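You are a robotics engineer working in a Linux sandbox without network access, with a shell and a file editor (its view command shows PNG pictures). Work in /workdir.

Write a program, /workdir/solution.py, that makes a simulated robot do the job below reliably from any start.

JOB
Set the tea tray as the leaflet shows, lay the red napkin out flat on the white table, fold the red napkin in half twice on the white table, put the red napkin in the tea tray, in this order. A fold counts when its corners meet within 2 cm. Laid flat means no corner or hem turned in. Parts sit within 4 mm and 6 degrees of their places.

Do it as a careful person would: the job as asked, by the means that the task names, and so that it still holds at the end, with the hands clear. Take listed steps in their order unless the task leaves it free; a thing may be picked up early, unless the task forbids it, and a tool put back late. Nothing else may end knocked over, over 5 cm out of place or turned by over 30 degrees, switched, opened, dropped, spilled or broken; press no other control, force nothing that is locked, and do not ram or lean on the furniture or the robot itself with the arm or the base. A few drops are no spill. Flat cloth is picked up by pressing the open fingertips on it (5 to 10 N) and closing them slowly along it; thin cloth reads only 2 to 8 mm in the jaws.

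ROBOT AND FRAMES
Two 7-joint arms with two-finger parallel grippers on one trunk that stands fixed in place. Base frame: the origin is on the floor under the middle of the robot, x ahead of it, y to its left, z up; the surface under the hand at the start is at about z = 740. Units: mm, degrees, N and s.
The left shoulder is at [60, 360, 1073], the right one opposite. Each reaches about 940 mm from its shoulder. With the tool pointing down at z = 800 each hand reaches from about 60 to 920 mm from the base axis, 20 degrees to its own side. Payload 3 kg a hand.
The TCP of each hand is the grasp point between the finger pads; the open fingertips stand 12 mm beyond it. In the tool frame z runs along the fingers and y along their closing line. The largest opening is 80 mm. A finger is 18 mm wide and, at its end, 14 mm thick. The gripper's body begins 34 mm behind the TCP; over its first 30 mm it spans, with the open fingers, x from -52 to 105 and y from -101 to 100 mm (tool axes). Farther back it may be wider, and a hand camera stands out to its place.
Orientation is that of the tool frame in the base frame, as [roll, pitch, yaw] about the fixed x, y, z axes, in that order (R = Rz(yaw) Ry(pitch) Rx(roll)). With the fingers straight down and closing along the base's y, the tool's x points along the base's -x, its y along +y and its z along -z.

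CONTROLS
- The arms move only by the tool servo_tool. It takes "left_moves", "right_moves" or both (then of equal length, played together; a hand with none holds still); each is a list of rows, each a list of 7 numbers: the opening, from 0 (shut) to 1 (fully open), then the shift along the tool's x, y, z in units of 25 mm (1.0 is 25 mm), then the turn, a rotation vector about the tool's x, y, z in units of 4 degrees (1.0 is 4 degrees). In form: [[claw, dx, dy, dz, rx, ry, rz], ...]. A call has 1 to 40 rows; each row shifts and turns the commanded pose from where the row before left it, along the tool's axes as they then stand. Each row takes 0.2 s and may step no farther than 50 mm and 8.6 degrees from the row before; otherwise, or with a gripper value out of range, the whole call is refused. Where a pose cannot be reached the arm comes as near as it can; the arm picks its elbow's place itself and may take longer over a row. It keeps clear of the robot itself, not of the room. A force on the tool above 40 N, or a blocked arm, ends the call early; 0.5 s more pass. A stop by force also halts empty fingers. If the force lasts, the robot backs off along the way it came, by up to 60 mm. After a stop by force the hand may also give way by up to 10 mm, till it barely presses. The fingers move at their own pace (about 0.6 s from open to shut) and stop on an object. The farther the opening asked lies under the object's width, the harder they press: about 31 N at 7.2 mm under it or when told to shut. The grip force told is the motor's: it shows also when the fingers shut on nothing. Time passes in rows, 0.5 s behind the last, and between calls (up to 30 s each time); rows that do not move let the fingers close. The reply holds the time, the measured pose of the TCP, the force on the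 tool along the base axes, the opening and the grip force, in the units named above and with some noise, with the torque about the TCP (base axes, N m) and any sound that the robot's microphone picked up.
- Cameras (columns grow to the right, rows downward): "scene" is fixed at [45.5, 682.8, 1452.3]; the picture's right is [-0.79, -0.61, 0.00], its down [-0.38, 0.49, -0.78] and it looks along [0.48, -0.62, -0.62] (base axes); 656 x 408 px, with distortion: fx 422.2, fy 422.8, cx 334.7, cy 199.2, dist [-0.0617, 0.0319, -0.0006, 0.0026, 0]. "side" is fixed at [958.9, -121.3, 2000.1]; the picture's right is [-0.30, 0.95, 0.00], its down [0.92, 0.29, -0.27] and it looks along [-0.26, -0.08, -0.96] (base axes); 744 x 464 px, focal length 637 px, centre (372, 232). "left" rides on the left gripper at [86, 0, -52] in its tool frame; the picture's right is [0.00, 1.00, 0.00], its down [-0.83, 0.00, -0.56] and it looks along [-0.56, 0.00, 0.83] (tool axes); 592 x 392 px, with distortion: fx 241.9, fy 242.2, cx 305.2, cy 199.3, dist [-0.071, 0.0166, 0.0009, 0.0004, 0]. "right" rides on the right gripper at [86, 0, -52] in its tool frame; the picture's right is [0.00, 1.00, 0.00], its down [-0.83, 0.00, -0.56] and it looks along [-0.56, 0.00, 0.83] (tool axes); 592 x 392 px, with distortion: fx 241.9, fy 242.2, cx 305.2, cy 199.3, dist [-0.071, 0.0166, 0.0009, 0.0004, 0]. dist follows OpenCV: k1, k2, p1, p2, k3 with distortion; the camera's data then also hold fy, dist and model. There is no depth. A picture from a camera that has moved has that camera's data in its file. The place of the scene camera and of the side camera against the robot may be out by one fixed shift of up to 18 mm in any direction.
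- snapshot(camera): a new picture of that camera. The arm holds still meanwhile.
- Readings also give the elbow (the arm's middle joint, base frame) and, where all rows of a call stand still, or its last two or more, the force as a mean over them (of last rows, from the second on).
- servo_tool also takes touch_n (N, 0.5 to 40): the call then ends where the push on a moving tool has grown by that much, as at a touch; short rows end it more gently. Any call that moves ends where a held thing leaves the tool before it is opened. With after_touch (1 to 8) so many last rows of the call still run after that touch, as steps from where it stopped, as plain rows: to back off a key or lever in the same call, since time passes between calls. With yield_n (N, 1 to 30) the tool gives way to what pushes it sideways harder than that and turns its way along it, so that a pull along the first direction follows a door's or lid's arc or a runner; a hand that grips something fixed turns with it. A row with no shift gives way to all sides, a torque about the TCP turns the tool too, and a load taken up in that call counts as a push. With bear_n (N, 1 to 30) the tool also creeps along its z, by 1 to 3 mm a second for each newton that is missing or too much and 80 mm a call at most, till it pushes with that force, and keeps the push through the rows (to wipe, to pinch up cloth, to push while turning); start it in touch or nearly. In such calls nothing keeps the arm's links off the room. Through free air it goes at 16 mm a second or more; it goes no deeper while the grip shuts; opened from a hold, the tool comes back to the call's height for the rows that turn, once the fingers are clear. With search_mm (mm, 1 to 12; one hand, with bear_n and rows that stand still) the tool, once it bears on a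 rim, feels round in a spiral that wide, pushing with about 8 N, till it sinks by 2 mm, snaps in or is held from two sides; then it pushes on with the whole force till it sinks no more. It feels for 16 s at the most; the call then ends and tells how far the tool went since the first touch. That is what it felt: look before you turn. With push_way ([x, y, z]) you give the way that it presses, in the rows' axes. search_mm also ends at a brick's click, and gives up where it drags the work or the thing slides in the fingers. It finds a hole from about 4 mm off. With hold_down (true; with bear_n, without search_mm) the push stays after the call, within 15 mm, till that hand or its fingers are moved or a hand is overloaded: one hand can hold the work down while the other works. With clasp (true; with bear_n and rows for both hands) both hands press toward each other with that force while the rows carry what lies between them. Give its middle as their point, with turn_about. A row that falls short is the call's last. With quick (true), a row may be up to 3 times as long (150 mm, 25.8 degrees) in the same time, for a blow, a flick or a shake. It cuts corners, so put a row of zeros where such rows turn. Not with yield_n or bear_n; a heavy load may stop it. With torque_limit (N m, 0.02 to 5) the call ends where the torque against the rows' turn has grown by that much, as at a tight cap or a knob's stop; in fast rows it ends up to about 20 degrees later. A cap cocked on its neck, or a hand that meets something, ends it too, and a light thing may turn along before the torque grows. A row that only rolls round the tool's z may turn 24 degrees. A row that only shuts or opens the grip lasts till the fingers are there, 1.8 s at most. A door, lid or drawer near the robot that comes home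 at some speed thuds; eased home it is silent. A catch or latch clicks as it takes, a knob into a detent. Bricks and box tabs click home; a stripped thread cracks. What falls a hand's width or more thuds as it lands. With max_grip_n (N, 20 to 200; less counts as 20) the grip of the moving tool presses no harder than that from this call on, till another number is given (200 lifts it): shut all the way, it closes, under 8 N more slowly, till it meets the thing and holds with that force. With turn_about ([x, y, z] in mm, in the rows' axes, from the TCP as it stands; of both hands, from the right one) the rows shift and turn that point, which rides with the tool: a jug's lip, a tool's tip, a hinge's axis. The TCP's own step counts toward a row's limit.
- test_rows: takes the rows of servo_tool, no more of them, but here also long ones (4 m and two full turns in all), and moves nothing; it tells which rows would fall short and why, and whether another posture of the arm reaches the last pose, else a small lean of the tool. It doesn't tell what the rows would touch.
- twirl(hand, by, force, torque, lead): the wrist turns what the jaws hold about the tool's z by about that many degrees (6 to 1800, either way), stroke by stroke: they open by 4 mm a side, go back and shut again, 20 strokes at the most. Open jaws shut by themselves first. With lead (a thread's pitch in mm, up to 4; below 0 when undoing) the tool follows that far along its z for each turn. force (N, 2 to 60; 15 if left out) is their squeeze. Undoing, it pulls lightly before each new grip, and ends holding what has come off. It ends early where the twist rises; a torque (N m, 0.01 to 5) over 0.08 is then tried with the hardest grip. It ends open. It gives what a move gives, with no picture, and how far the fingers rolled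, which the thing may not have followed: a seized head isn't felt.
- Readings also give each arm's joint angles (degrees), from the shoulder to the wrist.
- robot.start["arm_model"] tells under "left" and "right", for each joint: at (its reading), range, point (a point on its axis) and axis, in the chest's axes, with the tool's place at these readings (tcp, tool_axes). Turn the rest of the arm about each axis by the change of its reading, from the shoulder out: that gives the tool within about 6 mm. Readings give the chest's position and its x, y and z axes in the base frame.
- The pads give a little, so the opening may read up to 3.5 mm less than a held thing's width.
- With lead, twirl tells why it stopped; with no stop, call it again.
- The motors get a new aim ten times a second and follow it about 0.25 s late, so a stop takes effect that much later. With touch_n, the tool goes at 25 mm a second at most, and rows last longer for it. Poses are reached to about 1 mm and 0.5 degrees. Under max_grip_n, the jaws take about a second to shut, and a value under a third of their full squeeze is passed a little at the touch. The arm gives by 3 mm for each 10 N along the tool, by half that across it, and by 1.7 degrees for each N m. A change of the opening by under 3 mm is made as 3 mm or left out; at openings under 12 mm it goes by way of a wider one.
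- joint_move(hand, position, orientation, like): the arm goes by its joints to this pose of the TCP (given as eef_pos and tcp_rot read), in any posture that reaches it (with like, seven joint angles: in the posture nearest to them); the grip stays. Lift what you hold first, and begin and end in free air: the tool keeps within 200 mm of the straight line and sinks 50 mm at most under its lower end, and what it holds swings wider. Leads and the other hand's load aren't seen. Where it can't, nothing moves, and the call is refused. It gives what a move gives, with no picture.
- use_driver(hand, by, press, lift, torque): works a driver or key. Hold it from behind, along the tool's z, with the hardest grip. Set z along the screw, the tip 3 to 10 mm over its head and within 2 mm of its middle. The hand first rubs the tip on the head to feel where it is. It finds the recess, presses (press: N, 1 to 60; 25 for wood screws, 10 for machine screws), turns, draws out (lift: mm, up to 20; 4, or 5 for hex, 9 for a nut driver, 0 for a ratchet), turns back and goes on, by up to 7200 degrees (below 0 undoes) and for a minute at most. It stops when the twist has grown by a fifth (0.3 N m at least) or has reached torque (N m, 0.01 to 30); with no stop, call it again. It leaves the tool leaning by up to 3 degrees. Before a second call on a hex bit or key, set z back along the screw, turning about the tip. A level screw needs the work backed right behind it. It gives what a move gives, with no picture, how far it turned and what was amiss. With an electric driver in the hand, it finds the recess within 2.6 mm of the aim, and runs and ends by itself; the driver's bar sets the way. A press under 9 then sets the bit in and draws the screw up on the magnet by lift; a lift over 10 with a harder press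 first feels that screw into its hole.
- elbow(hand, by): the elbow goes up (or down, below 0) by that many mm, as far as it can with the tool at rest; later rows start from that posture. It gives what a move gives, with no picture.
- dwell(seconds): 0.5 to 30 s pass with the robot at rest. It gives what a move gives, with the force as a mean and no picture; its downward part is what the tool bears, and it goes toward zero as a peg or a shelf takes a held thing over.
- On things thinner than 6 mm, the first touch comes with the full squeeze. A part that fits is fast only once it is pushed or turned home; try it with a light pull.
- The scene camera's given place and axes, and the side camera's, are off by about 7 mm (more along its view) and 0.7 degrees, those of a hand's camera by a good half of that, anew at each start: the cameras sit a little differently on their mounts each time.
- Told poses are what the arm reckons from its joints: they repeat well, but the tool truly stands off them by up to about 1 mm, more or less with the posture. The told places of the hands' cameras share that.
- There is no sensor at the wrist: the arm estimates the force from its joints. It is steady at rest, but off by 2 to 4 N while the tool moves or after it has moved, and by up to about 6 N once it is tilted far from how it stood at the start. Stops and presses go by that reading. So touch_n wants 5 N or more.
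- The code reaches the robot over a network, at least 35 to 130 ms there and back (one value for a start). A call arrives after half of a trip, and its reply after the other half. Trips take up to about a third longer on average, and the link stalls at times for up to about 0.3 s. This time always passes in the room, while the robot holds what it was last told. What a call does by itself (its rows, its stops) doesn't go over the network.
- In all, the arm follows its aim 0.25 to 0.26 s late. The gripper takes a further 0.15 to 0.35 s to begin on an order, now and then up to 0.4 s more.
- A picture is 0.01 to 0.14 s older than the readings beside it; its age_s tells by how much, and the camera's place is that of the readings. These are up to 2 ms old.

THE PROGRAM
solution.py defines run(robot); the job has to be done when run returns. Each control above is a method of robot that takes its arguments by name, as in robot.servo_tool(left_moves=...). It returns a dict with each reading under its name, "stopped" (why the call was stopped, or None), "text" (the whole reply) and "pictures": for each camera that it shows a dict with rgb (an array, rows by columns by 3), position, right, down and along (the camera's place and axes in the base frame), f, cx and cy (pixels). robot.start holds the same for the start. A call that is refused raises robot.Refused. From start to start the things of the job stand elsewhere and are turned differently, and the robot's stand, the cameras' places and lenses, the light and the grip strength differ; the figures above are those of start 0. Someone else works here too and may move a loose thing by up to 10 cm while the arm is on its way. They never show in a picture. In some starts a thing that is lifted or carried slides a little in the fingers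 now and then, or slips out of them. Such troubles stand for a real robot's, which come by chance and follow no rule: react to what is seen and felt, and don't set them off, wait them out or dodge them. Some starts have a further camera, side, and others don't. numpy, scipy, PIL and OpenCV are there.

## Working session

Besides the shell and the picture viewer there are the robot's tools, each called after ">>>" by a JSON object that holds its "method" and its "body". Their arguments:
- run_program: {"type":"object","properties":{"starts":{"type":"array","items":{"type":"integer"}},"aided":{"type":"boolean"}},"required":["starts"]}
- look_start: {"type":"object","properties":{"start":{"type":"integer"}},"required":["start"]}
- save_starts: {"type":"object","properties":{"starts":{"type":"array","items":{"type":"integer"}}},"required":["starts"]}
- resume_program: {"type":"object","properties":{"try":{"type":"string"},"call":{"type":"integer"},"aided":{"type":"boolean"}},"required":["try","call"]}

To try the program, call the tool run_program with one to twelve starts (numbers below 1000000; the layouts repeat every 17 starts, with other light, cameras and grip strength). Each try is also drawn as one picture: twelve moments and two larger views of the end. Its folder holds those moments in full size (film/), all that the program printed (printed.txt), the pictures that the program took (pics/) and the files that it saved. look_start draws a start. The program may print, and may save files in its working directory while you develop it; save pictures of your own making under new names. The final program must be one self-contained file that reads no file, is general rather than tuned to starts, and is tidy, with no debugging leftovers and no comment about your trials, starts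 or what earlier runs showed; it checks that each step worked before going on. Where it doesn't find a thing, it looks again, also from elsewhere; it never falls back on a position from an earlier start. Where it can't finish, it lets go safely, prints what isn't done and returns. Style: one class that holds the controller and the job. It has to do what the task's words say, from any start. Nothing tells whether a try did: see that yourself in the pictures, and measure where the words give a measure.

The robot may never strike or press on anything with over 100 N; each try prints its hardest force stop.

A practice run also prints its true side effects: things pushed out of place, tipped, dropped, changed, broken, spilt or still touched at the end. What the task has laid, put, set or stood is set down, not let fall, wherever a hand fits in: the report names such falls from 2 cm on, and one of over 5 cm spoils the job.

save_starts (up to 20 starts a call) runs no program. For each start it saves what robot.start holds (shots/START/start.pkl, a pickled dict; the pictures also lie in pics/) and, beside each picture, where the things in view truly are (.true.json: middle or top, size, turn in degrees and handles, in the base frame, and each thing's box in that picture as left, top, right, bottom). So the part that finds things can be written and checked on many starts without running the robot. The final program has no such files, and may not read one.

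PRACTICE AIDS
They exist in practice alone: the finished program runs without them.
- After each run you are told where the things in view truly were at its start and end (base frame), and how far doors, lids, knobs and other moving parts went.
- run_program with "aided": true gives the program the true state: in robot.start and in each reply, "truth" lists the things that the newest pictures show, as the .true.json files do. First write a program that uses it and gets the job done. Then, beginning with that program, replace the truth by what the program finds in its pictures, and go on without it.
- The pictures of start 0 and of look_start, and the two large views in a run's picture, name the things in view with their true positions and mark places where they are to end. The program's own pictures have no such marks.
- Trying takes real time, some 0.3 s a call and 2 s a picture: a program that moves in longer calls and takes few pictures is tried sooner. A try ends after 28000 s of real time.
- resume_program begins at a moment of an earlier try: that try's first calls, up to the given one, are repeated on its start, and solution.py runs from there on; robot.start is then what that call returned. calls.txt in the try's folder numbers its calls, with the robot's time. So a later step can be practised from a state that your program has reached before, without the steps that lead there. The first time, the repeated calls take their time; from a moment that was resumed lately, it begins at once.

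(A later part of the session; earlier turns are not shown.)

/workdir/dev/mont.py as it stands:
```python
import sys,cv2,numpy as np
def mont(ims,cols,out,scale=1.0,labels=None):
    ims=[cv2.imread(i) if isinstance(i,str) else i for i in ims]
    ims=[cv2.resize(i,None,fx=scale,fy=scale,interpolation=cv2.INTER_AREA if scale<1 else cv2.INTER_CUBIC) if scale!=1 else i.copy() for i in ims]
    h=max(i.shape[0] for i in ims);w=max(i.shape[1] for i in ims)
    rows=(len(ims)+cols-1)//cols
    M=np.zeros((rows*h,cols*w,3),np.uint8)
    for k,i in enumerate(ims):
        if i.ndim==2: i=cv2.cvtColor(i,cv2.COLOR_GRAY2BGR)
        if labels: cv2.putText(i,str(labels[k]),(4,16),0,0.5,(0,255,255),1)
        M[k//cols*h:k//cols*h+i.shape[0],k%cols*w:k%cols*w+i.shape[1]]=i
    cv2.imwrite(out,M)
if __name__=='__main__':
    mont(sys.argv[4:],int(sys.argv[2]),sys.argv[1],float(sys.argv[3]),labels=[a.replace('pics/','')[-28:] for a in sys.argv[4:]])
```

```bash
cd /workdir && cat src/a_head.py src/b_core.py src/g_job.py
```

```text
"""Sets the tea tray, lays the napkin flat, folds it twice and puts it in the tray."""
import cv2
import numpy as np
from scipy.ndimage import gaussian_filter1d, map_coordinates
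from scipy.optimize import least_squares
from scipy.spatial.transform import Rotation

HANDS = ("left", "right")
SHOULDER = {"left": np.array([60.0, 360.0]), "right": np.array([60.0, -360.0])}
SHOULDER_HEIGHT = 1073.0
ELBOW_UP = [0.0, 0.0, 0.0, 120.0, 0.0, 60.0, 0.0]
TABLE = 740.0
TOUCH = TABLE + 12.5            # height of the TCP when the fingertips touch the table
TABLE_BOX = (200, 1000, -800, 600)
FINGER_ROW = 255                # the fingers show below this row of a hand camera's picture
TRAY_HALF = np.array([133.8, 183.6])
TRAY_RIM = TABLE + 20
TRAY_FLOOR = TABLE + 7
NAPKIN = 310.0
RING_ROW = -129.0               # place of the three rings along the tray
CARRY = TABLE + 38              # height of a carried part's foot
# The way of the fingertip that raises an overhanging hem: ahead of the table's edge, above the table.
SCOOP = [(-10, -23), (-8, -18), (-7, -8), (-5, -2), (-2, 4), (2, 9), (6, 16)]
BODY_BOX = [(-52, -101, -200), (105, 100, -34)]     # the gripper's body in the tool frame

# profile: (radius, height) from the foot up. tint: the mix of red, green and blue that marks the part.
# grip: height of the TCP over the foot. width: what the jaws hold. tilt: of the hand that holds it.
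# ring: its place across the tray. seat: height of its foot there. entry: height to bring it in at.
PARTS = {
    "tea glass": dict(profile=[(25, 0), (28.7, 88)], tint=(-1, 1, 0),
                      grip=68, width=56.5, tilt=0, ring=86.5, seat=7, entry=38),
    "tea infuser": dict(profile=[(20, 0), (23, 60), (28, 60.1), (28, 72)], tint=(-0.5, 0, 0),
                        grip=72, width=56.3, tilt=0, ring=86.5, seat=35, entry=112),
    "sugar pot": dict(profile=[(26, 0), (28.5, 8), (28.5, 55)], tint=(-1, 0, 1),
                      grip=44, width=57, tilt=-8, ring=0, seat=7, entry=38),
    "sugar pot lid": dict(profile=[(23.5, 0), (23.5, 6), (29, 6.1), (29, 9), (7, 15), (8.3, 31.5)],
                          tint=(-1, 0, 1), grip=26, width=16.2, tilt=0, ring=0, seat=56, entry=78),
    "milk jug": dict(profile=[(25, 0), (28.5, 22), (21.5, 53), (25.3, 69)], tint=(0, 1, -1),
                     grip=54, width=46.7, tilt=0, ring=-86.5, seat=7, entry=38),
}


def turn(axis, degrees):
    """Rotation matrix about a base axis (by name) or about a vector."""
    vector = np.eye(3)["xyz".index(axis)] if isinstance(axis, str) else unit(axis)
    return Rotation.from_rotvec(vector * np.radians(degrees)).as_matrix()


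def tool(yaw=0.0, tilt=0.0):
    """Fingers down; at yaw 0 they close along y. A positive tilt raises the camera."""
    return turn("z", yaw) @ np.diag([-1.0, 1.0, -1.0]) @ turn("y", tilt)


def at(xy, z):
    return np.array([xy[0], xy[1], z], float)


def unit(vector):
    return np.asarray(vector, float) / (np.linalg.norm(vector, axis=-1, keepdims=True) + 1e-12)


def heading(vector):
    return np.degrees(np.arctan2(vector[1], vector[0]))


def axes(degrees):
    """The x and y axes, as rows, of a frame turned in the table's plane."""
    return turn("z", degrees)[:2, :2].T


def wrap(degrees, period, middle=0.0):
    return (degrees - middle + period / 2) % period - period / 2 + middle


class TeaJob:
    """The controller (motion and cameras) and the job that is built on it."""

    def __init__(self, robot):
        self.robot = robot
        self.state = robot.start
        self.claw = {hand: 1.0 for hand in HANDS}
        self.mount = {hand: np.zeros(6) for hand in HANDS}
        self.white = {}
        self.tray = None
        self.near_edge = self.left_edge = self.wall = None
        self.feet = {}
        self.off_ring = {}
        self.done = []
        self.held = None
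        self.napkin = None

    # ---------------------------------------------------------------- motion

    def position(self, hand):
        return np.array(self.state[hand + "_eef_pos"], float)

    def orientation(self, hand):
        return Rotation.from_euler("xyz", self.state[hand + "_tcp_rot"], degrees=True).as_matrix()

    def opening(self, hand):
        return self.state[hand + "_opening"]

    def legs(self, hand, way):
        """Pairs of (position, orientation, claw) along a way; None keeps a value."""
        before = (self.position(hand), self.orientation(hand), self.claw[hand])
        for point in way:
            after = tuple(old if new is None else new for old, new in zip(before, point))
            yield before, after
            before = after

    def rows(self, hand, way, counts):
        rows = []
        for ((p0, r0, c0), (p1, r1, c1)), count in zip(self.legs(hand, way), counts):
            spin = Rotation.from_matrix(r0.T @ r1).as_rotvec() / count
            for i in range(count):
                frame = r0 @ Rotation.from_rotvec(spin * i).as_matrix()
                rows.append([float(np.clip(c0 + (c1 - c0) * (i + 1) / count, 0, 1)),
                             *(frame.T @ (p1 - p0) / count / 25).tolist(),
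                             *(np.degrees(spin) / 4).tolist()])
        return rows

    def move(self, ways, step=40.0, least=1, rest=2, **options):
        """Lead the hands along their ways together; True if no call was stopped."""
        counts = np.max([[max(np.linalg.norm(b[0] - a[0]) / step,
                              np.degrees(Rotation.from_matrix(a[1].T @ b[1]).magnitude()) / 8)
                          for a, b in self.legs(hand, way)] for hand, way in ways.items()], axis=0)
        counts = np.maximum(np.ceil(counts), least).astype(int)
        rows = {hand: self.rows(hand, way, counts) for hand, way in ways.items()}
        for own in rows.values():
            own += [[own[-1][0]] + [0.0] * 6] * rest
        for first in range(0, counts.sum() + rest, 40):
            part = {hand: own[first:first + 40] for hand, own in rows.items()}
            self.state = self.robot.servo_tool(
                **{hand + "_moves": own for hand, own in part.items()}, **options)
            self.claw.update({hand: own[-1][0] for hand, own in part.items()})
            if self.state["stopped"]:
                return False
        return True

    def go(self, hand, *way, **options):
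        return self.move({hand: way}, **options)

    def in_reach(self, hand, way):
        """Whether a hand could follow a way from where it is."""
        reply = self.robot.test_rows(**{hand + "_moves": self.rows(hand, way, [2] * len(way))})
        return "every row is in reach" in reply["text"]

    def reached(self, hand, position, orientation):
        off = Rotation.from_matrix(self.orientation(hand).T @ orientation).magnitude()
        return np.linalg.norm(self.position(hand) - position) < 6 and np.degrees(off) < 4

    def strain(self, hand, position, orientation):
        """By how much a pose puts the wrist too near its shoulder or too far from it."""
        wrist = (position - at(SHOULDER[hand], SHOULDER_HEIGHT)) @ orientation - [0, 0, 207]
        span = np.hypot(np.linalg.norm(wrist[:2]) - 88, wrist[2])
        return max(0.0, 215 - span, span - 695)

    def swing(self, hand, position, orientation):
        """Go by the joints to a high pose, with the elbow up."""
        try:
            self.state = self.robot.joint_move(
                hand=hand, position=position.tolist(), like=ELBOW_UP,
                orientation=Rotation.from_matrix(orientation).as_euler("xyz", degrees=True).tolist())
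        except self.robot.Refused:
            pass

    def fly(self, hand, position, orientation, claw=None, clear=TABLE + 90, step=45.0):
        """Go up to a clear height, across and down; True if the hand got there."""
        for attempt in range(2):
            here = self.position(hand)
            top = max(clear, min(here[2], position[2]))
            way = [(at(here, top), None, None)] if here[2] < top - 5 else []
            way.append((at(position, max(top, position[2])), orientation, claw))
            if position[2] < top:
                way.append((position, None, None))
            if not self.go(hand, *way, step=step) or self.reached(hand, position, orientation):
                break
            if attempt == 0:
                self.go(hand, (at(self.position(hand), TABLE + 230), None, None))
                self.swing(hand, at(position, max(position[2], TABLE + 230)), orientation)
        return self.reached(hand, position, orientation)

    def park(self, hand):
        """Lift a hand and take it aside, with its elbow up."""
        place = np.array([400.0, SHOULDER[hand][1] * (1.8 if hand == "left" else 1.25), TABLE + 330])
        if self.reached(hand, place, tool()):
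            return
        self.go(hand, (at(self.position(hand), max(self.position(hand)[2], TABLE + 230)), None, None),
                (None, None, 1.0), rest=0)
        self.swing(hand, place, tool())
        if not self.reached(hand, place, tool()):
            self.fly(hand, place, tool())

    # --------------------------------------------------------------- cameras

    def look(self, hand):
        return self.view(hand, self.robot.snapshot(camera=hand)["pictures"][hand])

    def view(self, hand, picture):
        """A picture of a hand's camera, scaled so that the table is white, with its geometry."""
        u, _, vt = np.linalg.svd(np.array([picture[k] for k in ("right", "down", "along")], float))
        view = {"hand": hand, "place": np.array(picture["position"], float), "axes": u @ vt,
                "focal": np.array([picture["f"], picture.get("fy", picture["f"])]),
                "centre": np.array([picture["cx"], picture["cy"]]),
                "dist": np.array(picture.get("dist", [0.0] * 5), float),
                "opening": self.opening(hand), "rgb": np.asarray(picture["rgb"], np.float32)}
        if hand not in self.white:
            pixels = self.plan(view, view["rgb"], TABLE_BOX, TABLE, 8.0)
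            pixels = pixels[np.isfinite(pixels[..., 0])]
            level = pixels.min(axis=1)
            self.white[hand] = np.median(pixels[level >= np.percentile(level, 85)], axis=0)
        view["rgb"] = view["rgb"] / self.white[hand]
        logs = np.log(cv2.GaussianBlur(view["rgb"], (0, 0), 0.8) + 0.02)
        view["warm"] = logs[..., 0] - logs[..., 1]
        view["yellow"] = logs[..., 1] - logs[..., 2]
        return view

    def camera(self, view, mount=None):
        """Place and axes of a view's camera with the correction of its mount."""
        mount = self.mount[view["hand"]] if mount is None else mount
        return (view["place"] + mount[:3] @ view["axes"],
                Rotation.from_rotvec(np.radians(mount[3:])).as_matrix() @ view["axes"])

    def project(self, view, points, mount=None):
        place, frame = self.camera(view, mount)
        local = (points - place) @ frame.T
        depth = np.maximum(local[..., 2], 1e-3)
        x, y = local[..., 0] / depth, local[..., 1] / depth
        k1, k2, p1, p2 = view["dist"][:4]
        r2 = np.minimum(x * x + y * y, 4.0)
        gain = 1 + k1 * r2 + k2 * r2 * r2
        bent = np.stack([x * gain + 2 * p1 * x * y + p2 * (r2 + 2 * x * x),
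                         y * gain + 2 * p2 * x * y + p1 * (r2 + 2 * y * y)], axis=-1)
        return bent * view["focal"] + view["centre"]

    def in_sight(self, view, uv):
        """Which pixels lie in the picture and are not hidden by the hand's own fingers."""
        aside = np.abs(uv[..., 0] - view["centre"][0])
        fingers = (uv[..., 1] > FINGER_ROW) & (aside > view["opening"] - 10)
        return np.all((uv > 4) & (uv < np.array(view["rgb"].shape[1::-1]) - 5), axis=-1) & ~fingers

    def sample(self, view, image, points):
        """An image's values at a grid of points in space; NaN where they are out of sight."""
        uv = self.project(view, points).astype(np.float32)
        values = cv2.remap(np.asarray(image, np.float32), uv, None, cv2.INTER_LINEAR)
        values[~self.in_sight(view, uv)] = np.nan
        return values

    def plan(self, view, image, box, z, grain):
        """An image laid out on the plane at height z: rows along x, columns along y."""
        x, y = np.meshgrid(np.arange(box[0], box[1], grain), np.arange(box[2], box[3], grain),
                           indexing="ij")
        return self.sample(view, image, np.stack([x, y, np.full_like(x, z)], axis=-1))
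    # --------------------------------------------------------------- the job

    def set_tray(self):
        self.survey()
        for name in PARTS:
            self.set_part(name)
        self.park("right")

    def survey_left(self):
        """Set the left camera true and measure the free part of the table with it."""
        view = self.look_from("left", (-90, 400), 335, 0, 15)
        self.calibrate("left", [((-60, 185), 200, 45, 20), ((-40, 190), 170, 90, 20),
                                ((-80, 120), 250, 105, 22)])
        self.left_edge = self.find_edge("left", view, (-100, 300), (0, 1))
        error = self.find_edge("left", view, (-160, 350), (-1, 0)) - self.near_edge
        if abs(error) < 10:
            self.mount["left"][:3] -= view["axes"][:, 0] * error

    def edge_work(self):
        """The hand that reaches the whole strip when it lies at the near edge, and where along the edge."""
        y = self.tray[1] + 285
        if np.linalg.norm([self.near_edge + 297, y] - SHOULDER["right"]) < 760:
            return "right", y
        return "left", max(y, 110.0)

    def lay_out(self):
        self.survey_left()
        self.napkin = self.lay_flat(self.see_napkin("left", self.work_spot()))

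    def has_size(self, *size):
        """Whether the napkin was last seen as a neat oblong of about these shares of its side."""
        excess = np.sort(self.napkin["size"]) - np.multiply(size, NAPKIN)
        return np.all((excess > -12) & (excess < 28)) and self.napkin["gaps"].max() < 24

    def fold_once(self):
        for least in (1.65, 1.55, 0.8, 0.8):
            self.first_fold(self.smooth(self.napkin), least)
            self.park("right")
            self.napkin = self.see_napkin("left", self.work_spot())
            if self.has_size(0.5, 1):
                return
            self.napkin = self.lay_flat(self.napkin)
        raise RuntimeError("the first fold does not take")

    def fold_twice(self):
        hand, y = self.edge_work()
        if hand == "right":
            self.park("left")
        spot = np.array([self.near_edge + NAPKIN / 2 + 25, max(y, self.napkin["centre"][1])])
        self.slide(hand, self.napkin["centre"], spot, 90 - self.napkin["yaw"])
        self.napkin = self.see_napkin(hand, spot)
        for least in (1.95, 1.85, 0.8, 0.8):
            strip = self.hang_over_edge(hand, self.napkin, y, 0, 22)
            carried = self.second_fold(hand, strip, least)
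            self.napkin = self.see_napkin(hand, strip["centre"] + [70 * carried, 0])
            if self.napkin["size"][0] < 0.9 * NAPKIN:
                break
        self.pat(hand, self.napkin, self.napkin["corners"][2:3], TABLE + 5)
        self.napkin = self.see_napkin(hand, self.napkin["centre"])
        if not self.has_size(0.5, 0.5):
            raise RuntimeError("the corners of the second fold do not meet")

    def put_away(self):
        hand, y = self.edge_work()
        spot = np.array([self.near_edge + 125, y + 25])
        self.slide(hand, self.napkin["centre"], spot, 135 - self.napkin["yaw"])
        self.park("left")
        for least in (2.75, 2.4, 0.8, 0.8):
            self.napkin = self.hang_over_edge("right", self.see_napkin("right", spot), y, 45, 29)
            if self.carry_to_tray(self.near_corner(self.napkin)[1], least):
                break
        else:
            raise RuntimeError("the folded napkin cannot be picked up")
        self.napkin = self.see_napkin("right", self.on_tray([-20, 48]))
        self.pat("right", self.napkin, self.napkin["corners"][1:2], TRAY_FLOOR + 4)
        self.napkin = self.see_napkin("right", self.on_tray([-20, 48]))
        inside = np.all(np.abs((self.napkin["outline"] - self.tray[:2]) @ axes(self.tray[2]).T) < TRAY_HALF)
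        if not (inside and self.has_size(0.5, 0.5)):
            raise RuntimeError("the napkin does not lie folded within the tray")

    def check_tray(self):
        """Look once more at the top part in each ring."""
        for name in ("milk jug", "sugar pot lid", "tea infuser"):
            view = self.look_from("right", (PARTS[name]["ring"], RING_ROW), 160, self.tray[2], 0)
            self.follow_tray(view)
            foot, share = self.fit_part(view, name, self.seat(name))
            if share < 0.3 or np.linalg.norm(foot - self.seat(name)) > 4:
                raise RuntimeError(f"the {name} is no longer seen in its place")

    def withdraw(self):
        """Set down whatever a hand still holds and take both hands clear."""
        for hand in HANDS:
            if self.claw[hand] == 0 and self.opening(hand) > 0.8:
                self.go(hand, (at(self.position(hand), TOUCH + 2), None, None), step=5, touch_n=6)
                self.go(hand, (None, None, 1.0), least=4, rest=4)
            self.park(hand)

    def do_job(self):
        steps = (("set the tea tray", self.set_tray), ("lay the napkin flat", self.lay_out),
                 ("fold it once", self.fold_once), ("fold it again", self.fold_twice),
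                 ("put it in the tray", self.put_away), ("check the tea set", self.check_tray))
        for number, (_, step) in enumerate(steps):
            try:
                step()
            except (RuntimeError, ValueError, self.robot.Refused) as trouble:
                print(f"Not done: {', '.join(words for words, _ in steps[number:])}; {trouble}.")
                break
        else:
            print("The tray is set, and the napkin lies folded in it.")
        self.withdraw()


def run(robot):
    TeaJob(robot).do_job()
```

```bash
cd /workdir && cat src/d_parts.py src/d_set.py src/e_flat.py
```

```text
    # ------------------------------------------------------ seeing the parts

    def silhouette(self, view, name, foot):
        """Points on the outline of an upright part, from its foot, and the outward direction at each."""
        radii, heights = np.array(PARTS[name]["profile"], float).T
        levels = np.union1d(heights, np.arange(0, heights[-1], 4.0))
        radii = np.interp(levels, heights, radii)
        angles = np.radians(np.arange(0, 360, 4.0))
        outward = np.tile(np.stack([np.cos(angles), np.sin(angles), 0 * angles], axis=1), (len(levels), 1))
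        points = outward * np.repeat(radii, len(angles))[:, None]
        points[:, 2] = np.repeat(levels, len(angles))
        rays = self.camera(view)[0] - foot - points
        slopes = rays[:, :2] / rays[:, 2:]
        passing = points[:, None, :2] + slopes[:, None] * (levels - points[:, 2:])[..., None]
        free = (np.linalg.norm(passing, axis=2) - radii).min(axis=1) > -0.1
        points, outward = points[free], outward[free]
        apart = np.unique(np.round(self.project(view, points + foot) / 2), axis=0, return_index=True)[1]
        return points[apart], outward[apart]

    def likeness(self, view, name):
        """How well each pixel matches a part's colour: 1 fully, 0 not, -1 like a rival part."""
        warm, yellow = view["warm"], view["yellow"]
        blue = np.clip((-warm - yellow - 0.1) / 0.2, 0, 1)
        ochre = np.clip((yellow - 1.8 * warm) / 0.1, 0, 1) * (warm > 0.06) * (yellow > 0.2)
        if name == "tea glass":
            return np.clip((yellow - warm - 0.05) / 0.12, 0, 1) * (warm < 0.08) * (yellow > 0)
        if name == "tea infuser":
            grey = (np.abs(warm) < 0.15) & (np.abs(yellow - 0.1) < 0.25)
            light = view["rgb"].mean(axis=2)
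            return np.clip((0.6 - light) / 0.35, 0, 1) * grey - np.maximum(blue, ochre) * (light > 0.2)
        return ochre if name == "milk jug" else blue

    def ground(self, point):
        """Height of the surface at a place, or None off the table's open part."""
        local = axes(self.tray[2]) @ (point[:2] - self.tray[:2])
        if point[0] < self.near_edge or local[0] > TRAY_HALF[0] + 10 or point[1] < self.wall:
            return None
        return TRAY_FLOOR if np.all(np.abs(local) < TRAY_HALF) else TABLE

    def spot_part(self, view, name, around, reach):
        """Scores and feet of the places within reach at which the part's colour fills its outline best."""
        colour, (top_radius, height) = np.float32(self.likeness(view, name)), PARTS[name]["profile"][-1]
        for other, foot in self.feet.items():
            if other != name and (foot - view["place"]) @ view["axes"][2] > 80:
                outline = self.project(view, foot + self.silhouette(view, other, foot)[0])
                cv2.fillConvexPoly(colour, cv2.convexHull(np.int32(outline.round())), 0.0)
        shifts = np.stack(np.meshgrid(*[np.arange(-18, 19, 3.0)] * 2, [0.0]), axis=-1).reshape(-1, 1, 3)
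        span = np.arange(-39 * (reach // 39), reach + 1, 39.0)
        spots = []
        for place in np.stack(np.meshgrid(around[0] + span, around[1] + span), axis=-1).reshape(-1, 2):
            if self.ground(place) is None:
                continue
            cell = at(place, self.ground(place))
            if np.sum(self.sample(view, colour, cell + 2 * shifts + [0, 0, height / 2]) > 0.5) < 3:
                continue
            points, outward = self.silhouette(view, name, cell)
            wall, beside, mouth = (
                self.sample(view, colour, cell + shifts + offsets)
                for offsets in (points - 1.7 * outward, points + 3.5 * outward,
                                outward * top_radius * 0.6 + [0, 0, height]))
            wall, mouth = np.nan_to_num(wall).mean(axis=1), np.nan_to_num(mouth, nan=0.3).mean(axis=1)
            score = wall - 0.6 * mouth if name in ("sugar pot", "milk jug") else (wall + mouth) / 2
            score = score - np.nan_to_num(beside, nan=0.2).clip(0, 1).mean(axis=1)
            spots.append((score.max(), cell + shifts[score.argmax(), 0]))
        return sorted(spots, key=lambda spot: -spot[0])[:3]

    def fit_part(self, view, name, foot):
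        """Fit an upright part's outline to the picture; gives its foot and the share that fits."""
        fit = np.append(foot[:2], 0.0)
        for reach in (6, 3, 2):
            points, outward = self.silhouette(view, name, at(fit, foot[2]))
            pixels, across, sharpness = self.edges(
                view, PARTS[name]["tint"], at(fit, foot[2]) + points, outward, reach)
            weight = np.clip(sharpness / 0.03, 0, 1)

            def misses(values):
                uv = self.project(view, at(values, foot[2]) + points + values[2] * outward)
                return np.append(np.sum((uv - pixels) * across, axis=1) * weight, 1.5 * values[2])

            fit = least_squares(misses, fit, loss="cauchy", f_scale=reach / 4).x
        fitting = (np.abs(misses(fit)[:-1]) < weight) & (weight > 0.3)
        shown = self.in_sight(view, pixels).sum()
        return at(fit, foot[2]), fitting.sum() / max(shown, 0.7 * len(points))

    def find_part(self, views, name, around, reach):
        """The foot of a part that stands upright within reach of a place, or None."""
        best, found = 0.15, None
        last_seen = [(0.5, self.feet[name])] if name in self.feet else []
        for view in views:
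            for score, foot in self.spot_part(view, name, around, reach) + last_seen:
                if score > best:
                    foot, share = self.fit_part(view, name, foot)
                    if share > 0.3 and score * share > best:
                        best, found = score * share, foot
        return found

    def note_parts(self, views, near_only=False):
        """Note where the loose parts stand in these views; gives the names of those that show."""
        shown = []
        for name in ("milk jug", "sugar pot", "sugar pot lid", "tea glass", "tea infuser"):
            if name not in self.done and (name in self.feet or not near_only):
                around, reach = (self.feet[name], 160) if near_only else (self.tray, 520)
                foot = self.find_part(views, name, around, reach)
                if foot is not None:
                    self.feet[name] = foot
                    shown.append(name)
        return shown

    def search_part(self, name):
        """Look over the table from several places until a part shows."""
        self.feet.pop(name, None)
        for offset in ((-130, -140), (-130, 120), (-190, -260), (-190, 0), (-130, 260), (0, -130), (0, 100)):
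            view = self.look_from("right", offset, 240, 0, 20)
            self.follow_tray(view)
            if name in self.note_parts([view]):
                return
        raise RuntimeError(f"the {name} cannot be found standing")

    # ------------------------------------------------------ setting the tray

    def seat(self, name):
        """Where a part's foot belongs: in its ring, or on the part that already stands there."""
        ring = PARTS[name]["ring"]
        return at(self.on_tray([ring, RING_ROW]) + self.off_ring.get(ring, 0.0), TABLE + PARTS[name]["seat"])

    def clearance(self, name, position, orientation):
        """Least distance from the open right hand to the wall, the tray's rim and the other parts."""
        angles = np.radians(np.arange(0, 360, 20))
        circle = np.stack([np.cos(angles), np.sin(angles), 0 * angles], axis=1)
        points = [[position[0] + x, self.wall, position[2] + 60] for x in range(-150, 151, 15)]
        points += list(self.tray_rim(self.tray)[0] - [0, 0, 3])
        for other, foot in self.feet.items():
            if other != name:
                for radius, height in PARTS[other]["profile"]:
                    points += list(foot + circle * radius + [0, 0, height])
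        local = ((np.array(points) - position) @ orientation)[:, None]
        half = min(PARTS[name]["width"] + 30, 80) / 2 + 20
        boxes = np.array([BODY_BOX, [(-11, -half, -34), (11, half, 12)]], float)
        outside = np.maximum(boxes[:, 0] - local, local - boxes[:, 1])
        return (np.linalg.norm(outside.clip(0), axis=2) + outside.max(axis=2).clip(max=0)).min()

    def grip_angles(self, name, failed):
        """The yaw and tilt at which the hand reaches a part and has room, away from yaws that failed."""
        usual, position = PARTS[name]["tilt"], self.feet[name] + [0, 0, PARTS[name]["grip"]]

        def worth(angles):
            pose = tool(*angles)
            strain = max(self.strain("right", position + [0, 0, up], pose) for up in (0, 60))
            return (min(self.clearance(name, position, pose), 14) - strain / 2
                    - 12 * sum(abs(wrap(angles[0] - yaw, 180)) < 25 for yaw in failed)
                    - abs(angles[0]) / 20 - (angles[1] != usual) * (6 + angles[1] / 5))

        return max(((yaw, tilt) for yaw in range(-120, 121, 15) for tilt in (usual, 14, 25)), key=worth)

    def hover(self, name, failed):
        """Bring the open hand over a part, looking and following until it stands right below."""
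        part = PARTS[name]
        for attempt in range(7):
            if name not in self.feet:
                self.search_part(name)
            foot, angles = self.feet[name], self.grip_angles(name, failed)
            self.fly("right", foot + [0, 0, max(part["profile"][-1][1] + 45, 105)], tool(*angles),
                     min(1.0, (part["width"] + 30) / 80), clear=TABLE + 150)
            if name not in self.note_parts([self.look("right")], near_only=True):
                del self.feet[name]
                failed = failed + [angles[0]]
            elif np.linalg.norm(self.feet[name] - foot) < 12:
                return angles
        raise RuntimeError(f"the {name} does not show clearly")

    def holds(self, name):
        return abs(self.opening("right") - PARTS[name]["width"] + 1) < 6

    def release(self, name):
        """Open the right hand and lift it clear of the parts."""
        self.held = None
        self.go("right", (None, None, min(1.0, (PARTS[name]["width"] + 24) / 80)), (None, None, None),
                (at(self.position("right"), TABLE + 160), None, None), least=[2, 2, 4], step=30)

    def take(self, name, pose):
        """Grip the part that stands below the hand; True if the jaws hold it."""
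        grip = self.feet[name] + [0, 0, PARTS[name]["grip"] + 9 * max(pose[2, 0], 0)]
        above = self.feet[name] + [0, 0, PARTS[name]["profile"][-1][1] + 20]
        if (self.go("right", (at(grip, self.position("right")[2]), None, None), (above, pose, None), rest=0)
                and self.go("right", (grip, pose, None), step=5, touch_n=8)
                and self.reached("right", grip, pose)):
            self.go("right", (None, None, 0.0), rest=1)
            self.held = name
        return self.held is not None and self.holds(name)

    def way_round(self, name, start, goal):
        """A place to pass on the way so that a part carried low keeps off the others, or None."""
        others = np.array([foot[:2] for other, foot in self.feet.items() if other != name]).reshape(-1, 2)
        at_ends = np.linalg.norm(others - np.array([start, goal])[:, None], axis=2).min(axis=0)
        room = np.minimum(80, at_ends - 1)
        share = np.linspace(0, 1, 40)[:, None]
        places = [(start + goal) / 2] + [self.on_tray((x, y)) for x in range(-200, 61, 20)
                                         for y in range(-320, 301, 20)]
        for via in sorted(places, key=lambda p: np.linalg.norm(p - start) + np.linalg.norm(p - goal)):
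            path = np.concatenate([start + share * (via - start), via + share * (goal - via)])
            if np.all(np.linalg.norm(path[:, None] - others, axis=2) > room):
                return via
        return None

    def carry(self, name, goal, pose):
        """Carry the held part low over the table to a place; True if it is still in the hand."""
        start, height = self.position("right")[:2], CARRY + PARTS[name]["grip"]
        via = self.way_round(name, start, goal)
        if via is None:
            via, height = (start + goal) / 2, height + 80
        self.go("right", (at(start, height), None, None), step=12, rest=0)
        if self.holds(name):
            self.go("right", (at(via, height), pose, None), (at(goal, height), None, None), step=18)
        return self.holds(name)

    def lower(self, name, foot):
        """Lower the held part until it rests; gives how far it stays above the foot's height."""
        rest = foot + [0, 0, PARTS[name]["grip"]]
        self.go("right", (rest - [0, 0, 4], None, None), step=4, touch_n=6)
        self.feet[name] = foot
        return self.position("right")[2] - rest[2]

    def ease_in(self, name):
        """Lower the held part at its place, feeling round if it stops high; gives how high it stays."""
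        for shift in ((0, 0), (2.5, 0), (-2.5, 0), (0, 2.5), (0, -2.5), (0, 0)):
            foot, here = self.seat(name) + at(shift, 0), self.position("right")
            level = foot[2] + PARTS[name]["grip"] + 11
            if here[2] < level:
                self.go("right", (at(here, level), None, None), (at(foot, level), None, None), step=5)
            high = self.lower(name, foot)
            if not 4.5 < high < 12:
                break
        return high

    def put_in(self, name):
        """Bring the held part in from the side and lower it; gives how high it stays, or None."""
        part = PARTS[name]
        pose, entry = tool(self.tray[2], part["tilt"]), TABLE + part["entry"] + part["grip"]
        beside = self.on_tray([part["ring"] - 20, RING_ROW + 95])
        if not self.carry(name, beside, pose):
            return None
        self.follow_tray(self.look("right"))
        way = [(at(beside, entry), None, None), (at(self.seat(name), entry), pose, None)]
        if self.go("right", *way, step=15) and self.holds(name):
            high = self.ease_in(name)
            if -3 < high < 12:
                return high
        self.go("right", (at(self.position("right"), entry), None, None), way[0], step=15)
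        return None

    def set_aside(self, name, tilt):
        """Stand the held part on a free place of the tray, where it can be gripped anew."""
        others = [foot for other, foot in self.feet.items() if other != name]
        places = [at(self.on_tray((x, y)), TRAY_FLOOR) for y in (20, 70, 120) for x in (-30, 30, -80)]
        place = max(places, key=lambda p: min([150] + [np.linalg.norm(foot - p) for foot in others]))
        if self.carry(name, place[:2], tool(0, tilt)):
            self.lower(name, place)

    def settle(self, name, high):
        """Whether a part that was put in is seen to sit; one that is askew is set down anew."""
        for attempt in range(4):
            view = self.look("right")
            self.follow_tray(view)
            foot, share = self.fit_part(view, name, self.seat(name))
            if share < 0.3:
                break
            if high <= 4.5 and np.linalg.norm(foot - self.seat(name)) < 3.5:
                self.off_ring.setdefault(PARTS[name]["ring"], (foot - self.seat(name))[:2])
                return True
            if attempt < 3:
                self.feet[name] = foot
                if self.take(name, tool(self.tray[2], PARTS[name]["tilt"])):
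                    high = self.ease_in(name)
                self.release(name)
        return False

    def set_part(self, name):
        """Take a part to its place, again and again until it is seen to sit there."""
        failed = []
        for attempt in range(7):
            yaw, tilt = self.hover(name, failed)
            taken = self.take(name, tool(yaw, tilt))
            failed = [] if taken else failed + [yaw]
            high = self.put_in(name) if taken and tilt == PARTS[name]["tilt"] else None
            if high is None and self.held and self.holds(name):
                self.set_aside(name, tilt)
            self.release(name)
            if high is not None and self.settle(name, high):
                self.done.append(name)
                return
        raise RuntimeError(f"the {name} does not sit in its place")

    # ----------------------------------------------------- seeing the napkin

    def red_outline(self, view, around, z=TABLE + 1, reach=420.0):
        """Outline of the largest red patch on the plane at z, and whether all of it shows."""
        box = (around[0] - reach, around[0] + reach, around[1] - reach, around[1] + reach)
        score = self.plan(view, view["warm"] - 0.8 * view["yellow"], box, z, 1.5)
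        red = cv2.morphologyEx((score > 0.27).astype(np.uint8), cv2.MORPH_OPEN, np.ones((3, 3)))
        patches = cv2.findContours(red, cv2.RETR_EXTERNAL, cv2.CHAIN_APPROX_NONE)[0]
        patch = max(patches, key=cv2.contourArea, default=None)
        if patch is None or cv2.contourArea(patch) < 800:
            return None, False
        cells = patch[:, 0, ::-1]
        unseen = cv2.dilate(np.isnan(score).astype(np.uint8), np.ones((5, 5)), borderValue=1)
        return cells * 1.5 + [box[0], box[2]], not unseen[cells[:, 0], cells[:, 1]].any()

    def shape(self, outline):
        """The rectangle that hugs an outline best, and how far the outline falls back from it."""
        def gaps(yaw):
            local = outline @ axes(yaw).T
            return np.minimum(local - local.min(axis=0), local.max(axis=0) - local).min(axis=1)

        yaw = max(np.arange(-45, 45, 0.5), key=lambda a: np.exp(-gaps(a) / 5).sum())
        local = outline @ axes(yaw).T
        low, high = local.min(axis=0), local.max(axis=0)
        box = np.array([low, [low[0], high[1]], high, [high[0], low[1]]]) @ axes(yaw)
        outward = np.array([[-1, -1], [-1, 1], [1, 1], [1, -1]])
        return {"outline": outline, "yaw": yaw, "centre": box.mean(axis=0), "size": high - low,
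                "gaps": gaps(yaw), "corners": outline[np.argmax(local @ outward.T, axis=0)]}

    def see_napkin(self, hand, around, yaw=0.0):
        """Look at the napkin from above, from other places too until all of it shows."""
        for attempt in range(5):
            self.fly(hand, at(around - 25 * axes(yaw)[0], TABLE + 335 + 25 * attempt), tool(yaw, 10), 1.0)
            outline, whole = self.red_outline(self.look(hand), around)
            if whole:
                return self.shape(outline)
            if outline is None:
                around = around + [(-120, 0), (120, -200), (0, 400), (0, -200), (0, 0)][attempt]
            else:
                around = (outline.min(axis=0) + outline.max(axis=0)) / 2
        raise RuntimeError("the napkin cannot be found")

    # ------------------------------------------------------- laying it flat

    def work_spot(self):
        """Middle of the free part of the table beside the tray."""
        return np.array([self.near_edge + NAPKIN / 2 + 52,
                         (self.tray[1] + TRAY_HALF[1] + self.left_edge) / 2])

    def slide(self, hand, start, goal, spin):
        """Rest the open fingertips on the napkin and slide it over the table."""
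        self.fly(hand, at(start, TOUCH + 25), tool(-spin / 2), 0.8)
        self.go(hand, (at(start, TOUCH + 4), None, None), rest=0)
        count = int(max(3, np.linalg.norm(goal - start) / 12, abs(spin) / 4))
        self.go(hand, (None, None, None), (at(goal, self.position(hand)[2]), tool(spin / 2), None),
                least=[5, count], rest=1, bear_n=5)
        self.go(hand, (at(self.position(hand), TOUCH + 50), None, None), rest=0)

    def turned_in(self, napkin, round_number):
        """The place on the outline where the cloth is turned in most and the way out, or None."""
        outline, gaps = napkin["outline"], gaussian_filter1d(napkin["gaps"], 6, mode="wrap")
        lack = NAPKIN - napkin["size"]
        if gaps.max() > max(20, lack.max() / 2):
            i = int(gaps.argmax())
            along = unit(outline[(i + 20) % len(outline)] - outline[i - 20])
            out = np.array([along[1], -along[0]])
            return outline[i], out * np.sign(out @ (outline[i] - napkin["centre"]))
        if lack.max() < 20:
            return None
        k = int(lack.argmax())
        out = axes(napkin["yaw"])[k] * (1 if round_number // 3 % 2 else -1)
        aside = np.array([out[1], -out[0]]) * (round_number % 3 - 1) * 100
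        aim = napkin["centre"] + out * napkin["size"][k] / 2 + aside
        return outline[np.linalg.norm(outline - aim, axis=1).argmin()], out

    def brush(self, spot, out):
        """Roll a fold outward with the fingertips just above the table."""
        far = np.linalg.norm(spot - SHOULDER["left"]) > 740
        yaw = wrap(heading(out), 180, -20)
        pose = tool(yaw, -12 * np.sign(axes(yaw)[0] @ (spot - SHOULDER["left"])) if far else 0)
        height = TOUCH + (5.5 if far else 4.0)
        start, end = spot - out * 45, spot + out * 20
        self.fly("left", at(start, height + 25), pose, 0.4)
        self.go("left", (at(start, height), None, None), (at(end, height), None, None),
                (at(end + out * 8, height + 40), None, None), step=12, rest=0)

    def lay_flat(self, napkin):
        """Brush out whatever is turned in until the napkin is a full square on the work spot."""
        home = self.work_spot()
        for round_number in range(40):
            fold = self.turned_in(napkin, round_number)
            goal = home - (fold[1] * 20 if fold else 0)
            off = np.linalg.norm(napkin["centre"] - goal)
            if off > (45 if fold else 15) or abs(napkin["yaw"]) > (12 if fold else 4):
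                self.slide("left", napkin["centre"], goal, -napkin["yaw"])
            elif fold:
                self.brush(*fold)
            else:
                self.pat("left", napkin, napkin["corners"], TABLE + 1)
                return napkin
            napkin = self.see_napkin("left", home)
        raise RuntimeError("the napkin does not lie flat")
```

>>> {"method": "resume_program", "body": {"try": "077_start215", "call": 151, "aided": true}}

```text
start 215: the program ran to its end; ended at 367 s after 31 calls; force stops 0; side effects: none; picture: runs/092_start215/film.png
truly, at the start (base frame, mm): tea glass middle [480.0, 73.0, 784.0], turned 149.0 degrees; tea infuser middle [482.0, -365.0, 776.0], turned 76.0 degrees; sugar pot middle [462.0, -239.0, 768.0], turned 86.0 degrees; sugar pot lid middle [483.0, -22.0, 756.0], turned 60.0 degrees; milk jug middle [468.0, -133.0, 774.0], turned -178.0 degrees; red napkin middle [622.0, 289.0, 744.0], its own corners [[662.0, 258.0, 741.0], [736.0, 464.0, 741.0], [589.0, 257.0, 741.0], [503.0, 120.0, 741.0]], 71% lying open; white table top [725.0, -67.0, 740.0], turned 90.0 degrees; tea tray top [675.0, -112.0, 747.0], turned -90.0 degrees; tea tray middle [675.0, -160.0, 750.0], turned -90.0 degrees; leaflet middle [934.0, -174.0, 873.0], turned -87.0 degrees
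truly, at the end (base frame, mm): tea glass middle [762.0, -289.0, 791.0], turned 149.0 degrees; tea infuser middle [762.0, -289.0, 811.0], turned 76.0 degrees; sugar pot middle [674.0, -289.0, 775.0], turned 56.0 degrees; sugar pot lid middle [673.0, -289.0, 811.0], turned 149.0 degrees; milk jug middle [590.0, -290.0, 781.0], turned -178.0 degrees; red napkin middle [520.0, 262.0, 742.0], its own corners [[595.0, 102.0, 742.0], [573.0, 415.0, 742.0], [595.0, 416.0, 741.0], [593.0, 107.0, 741.0]], 50% lying open; white table top [725.0, -67.0, 740.0], turned 90.0 degrees; tea tray top [675.0, -112.0, 747.0], turned -90.0 degrees
truly, parts that move: pizza box lid flap turns from 90 (shut) to 0 (open) degrees: 0 at the start, 0 to 0 on the way, 0 at the end; pizza box right lid wing turns from 90 (shut) to 0 (open) degrees: 0 at the start, 0 to 0 on the way, 0 at the end; pizza box lid turns from 90 (shut) to 0 (open) degrees: 0 at the start, 0 to 0 on the way, 0 at the end; pizza box left lid wing turns from 90 (shut) to 0 (open) degrees: 0 at the start, 0 to 0 on the way, 0 at the end
N c[-65. 411.] yaw -1.5 size [299. 310.] gap 12 | [765 399](-10,-307,1) (0,0,1) (-299,13,1) (-303,-301,1) top 753.0 max 431
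  #6 [303] both/smooth left n=1 [502.0, 381.6, 755.4] [180.0, 0.1, 88.1] F [1.1, -0.1, 0.4] open 0.0 
  #6 [303] both/smooth right n=1 [499.1, 121.3, 756.9] [-180.0, -0.2, -91.4] F [0.3, -0.3, 1.1] open 0.0 
  #7 [306] both/smooth left n=11 [480.3, 382.2, 753.3] [179.8, 0.1, 88.6] F [2.1, -1.4, 4.9] open 0.0 
  #7 [306] both/smooth right n=11 [477.4, 121.8, 754.1] [-179.8, 0.4, -91.5] F [2.2, 0.3, 6.0] open 0.0 
  #8 [306] both/smooth left n=2 [478.8, 381.5, 800.2] [-179.8, 0.1, 88.6] F [-0.9, 0.7, 0.2] open 0.0 
  #8 [306] both/smooth right n=2 [476.0, 120.9, 799.0] [180.0, -0.3, -91.5] F [1.1, -1.7, -0.1] open 0.0 
  #9 [309] park/smooth right n=6 [475.8, 120.7, 970.6] [179.8, -0.1, -91.5] F [0.3, -0.5, 0.5] open 80.0 
  #12 snap left 2 see_napkin/see_napkin/smooth/fold_once
N c[-76. 411.] yaw -1.0 size [312. 310.] gap 10 | [759 400](-7,-307,1) (0,0,1) (-314,12,1) (-318,-301,1) top 746.0 max 443
N c[-75. 417.] yaw -1.0 size [312. 310.] gap 11 | [759 400](-7,-307,1) (0,0,1) (-314,12,1) (-318,-301,1) top 746.0 max 443
N c[-81. 414.] yaw -1.0 size [312. 310.] gap 10 | [759 400](-7,-307,1) (0,0,1) (-314,12,1) (-318,-301,1) top 746.0 max 443
H left 2.0  
H right 2.0  
N c[-150.  420.] yaw 0.0 size [154. 315.] gap 10 | [573 415](22,-313,2) (0,0,2) (22,1,1) (20,-308,1) top 758.0 max 314
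```

```bash
cd /workdir && ls runs/092_start215 runs/092_start215/pics && cat dev/pk.py && tail -30 runs/092_start215/log.txt
```

```text
runs/092_start215:
calls.txt
film
film.png
log.pks
log.txt
pics
printed.txt
solution.py

runs/092_start215/pics:
187_left.json
187_left.png
188_scene.json
188_scene.png
190_left.json
190_left.png
200_left.json
200_left.png
202_left.json
202_left.png
208_left.json
208_left.png
221_left.json
221_left.png
import sys,pickle,glob,cv2,numpy as np
sys.path.insert(0,'/workdir/dev')
from mont import mont
def load(a):
    r,s=a.split('_'); f=open(glob.glob(f'/workdir/runs/{int(r):03d}_*start{s}/log.pks')[0],'rb'); L=[]
    while 1:
        try: L.append(pickle.load(f))
        except EOFError: return L
if __name__=='__main__':
    # pk.py run_start[,..] cols scale  sel(cam or tag substring or index list) [crop x0,x1,y0,y1]
    ims=[];lab=[]
    for a in sys.argv[1].split(','):
        L=load(a); sel=sys.argv[4]
        if sel[0].isdigit() or sel[0]=='-': ids=[i%len(L) for p in sel.split(',') for i in (range(*map(int,p.split(':'))) if ':' in p else [int(p)])]
        else: ids=[i for i,x in enumerate(L) if sel in x[0]+' '+x[1]]
        for i in ids:
            c,t,r,l=L[i]; im=r['pictures'][c]['rgb'][:,:,::-1].copy()
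            if len(sys.argv)>5: x0,x1,y0,y1=map(int,sys.argv[5].split(',')); im=im[y0:y1,x0:x1].copy()
            im=np.clip(im*(220/np.percentile(im,99)),0,255).astype(np.uint8)
            ims.append(im); lab.append(f'{a.split("_")[1]}:{i} {t[-22:]}')
    mont(ims,int(sys.argv[2]),'/workdir/v/a.png',float(sys.argv[3]),lab); print(len(ims))
  #14 snap left 3 see_napkin/see_napkin/hem_middles/first_fold
N c[-75. 417.] yaw -1.0 size [312. 310.] gap 11 | [759 400](-7,-307,1) (0,0,1) (-314,12,1) (-318,-301,1) top 746.0 max 443
  #15 [324] see_napkin/see_napkin left n=25 [599.6, 244.5, 1074.6] [-179.9, -10.1, -25.8] F [0.4, 1.2, 0.4] open 79.6 
     TEXT ['left hand out of reach, approached as far as the arm can: row 9 (row 9: joint 7 at its end (1 is at the shoulder); short by 2.0 mm and 6.0 degrees)']
  #16 [325] see_napkin/see_napkin left n=5 [598.4, 244.2, 970.6] [-180.0, -10.1, -25.9] F [1.6, 0.9, -0.1] open 79.6 
  #17 [331] joint_move swing/see_napkin left [599.1, 275.9, 1075.0] [-179.9, -10.1, 89.8] J [32.8, 0.7, -21.0, 117.0, -10.7, 64.9, -73.7] 
  #18 [332] see_napkin/see_napkin left n=3 [599.1, 275.8, 1075.0] [-179.9, -10.2, 90.3] F [0.4, -1.5, -0.1] open 79.6 
  #19 snap left 4 see_napkin/see_napkin/hem_middles/first_fold
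N c[-81. 414.] yaw -1.0 size [312. 310.] gap 10 | [759 400](-7,-307,1) (0,0,1) (-314,12,1) (-318,-301,1) top 746.0 max 443
  #20 [335] <genexpr>/side_by_side left n=10 [606.0, 398.6, 786.8] [179.8, 0.3, 88.9] F [0.0, 0.3, 1.1] open 39.4 
  #21 [339] <genexpr>/side_by_side right n=18 [598.9, 113.0, 789.3] [180.0, 0.1, -91.0] F [-0.1, -1.1, -1.0] open 40.2 
  #22 [340] both/first_fold left n=1 [604.5, 399.6, 759.5] [179.9, 0.3, 89.0] F [0.2, -0.2, -2.0] open 39.4 
  #22 [340] both/first_fold right n=1 [600.3, 112.3, 760.2] [180.0, 0.1, -91.1] F [-1.1, -1.0, 0.7] open 40.2 
  #23 [346] first_fold/first_fold left n=16 [605.9, 399.4, 753.6] [179.6, -0.1, 89.1] F [-2.0, -1.4, 8.6] open 2.0 
  #23 [346] first_fold/first_fold right n=16 [600.8, 113.7, 753.9] [-179.7, 0.4, -90.9] F [-0.1, 0.4, 6.6] open 2.0 
H left 2.0  
H right 2.0  
  #24 [348] both/first_fold left n=7 [603.2, 398.9, 782.7] [-179.7, -0.1, 88.7] F [0.3, -0.7, -0.1] open 2.0 
  #24 [348] both/first_fold right n=7 [599.5, 111.8, 782.8] [179.8, -0.1, -90.9] F [-0.7, 0.5, 0.2] open 2.0 
  #25 [352] both/first_fold left n=15 [640.3, 400.0, 917.9] [-179.8, 0.4, 89.2] F [1.8, -0.6, -0.2] open 2.0 
  #25 [352] both/first_fold right n=15 [634.5, 111.9, 918.0] [179.9, 0.0, -91.4] F [-1.3, 1.1, 1.0] open 2.0 
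  #26 [356] both/first_fold left n=19 [463.7, 403.2, 760.1] [180.0, 0.0, 88.9] F [3.7, -2.1, -0.2] open 2.0 
  #26 [356] both/first_fold right n=19 [459.4, 113.9, 760.4] [179.9, 0.0, -90.9] F [-0.1, 1.2, 0.4] open 2.0 
  #27 [358] first_fold/first_fold left n=7 [463.9, 402.9, 829.9] [179.9, -0.3, 88.9] F [1.2, 2.3, -1.4] open 32.0 
  #27 [358] first_fold/first_fold right n=7 [459.5, 114.4, 830.7] [179.9, 0.0, -90.9] F [0.2, 0.0, 0.5] open 32.0 
  #28 [361] park/fold_once right n=5 [458.5, 114.1, 969.3] [-179.9, -0.1, -90.9] F [1.3, -0.8, -0.2] open 79.6 
  #29 [363] joint_move swing/park right [399.8, -450.4, 1069.9] [180.0, 0.0, 180.0] J [-17.8, -35.4, 2.7, 152.5, 1.7, 63.0, -16.3] 
  #30 [366] see_napkin/see_napkin left n=14 [583.5, 251.4, 1075.4] [-179.9, -10.1, -179.9] F [0.3, -1.6, -2.9] open 80.0 
  #31 snap left 5 see_napkin/see_napkin/fold_once
N c[-150.  420.] yaw 0.0 size [154. 315.] gap 10 | [573 415](22,-313,2) (0,0,2) (22,1,1) (20,-308,1) top 758.0 max 314
```

```bash
cd /workdir && python3 dev/pk.py 92_215 2 1.4 0,1,4,5 120,500,20,330
```

```text
4
```

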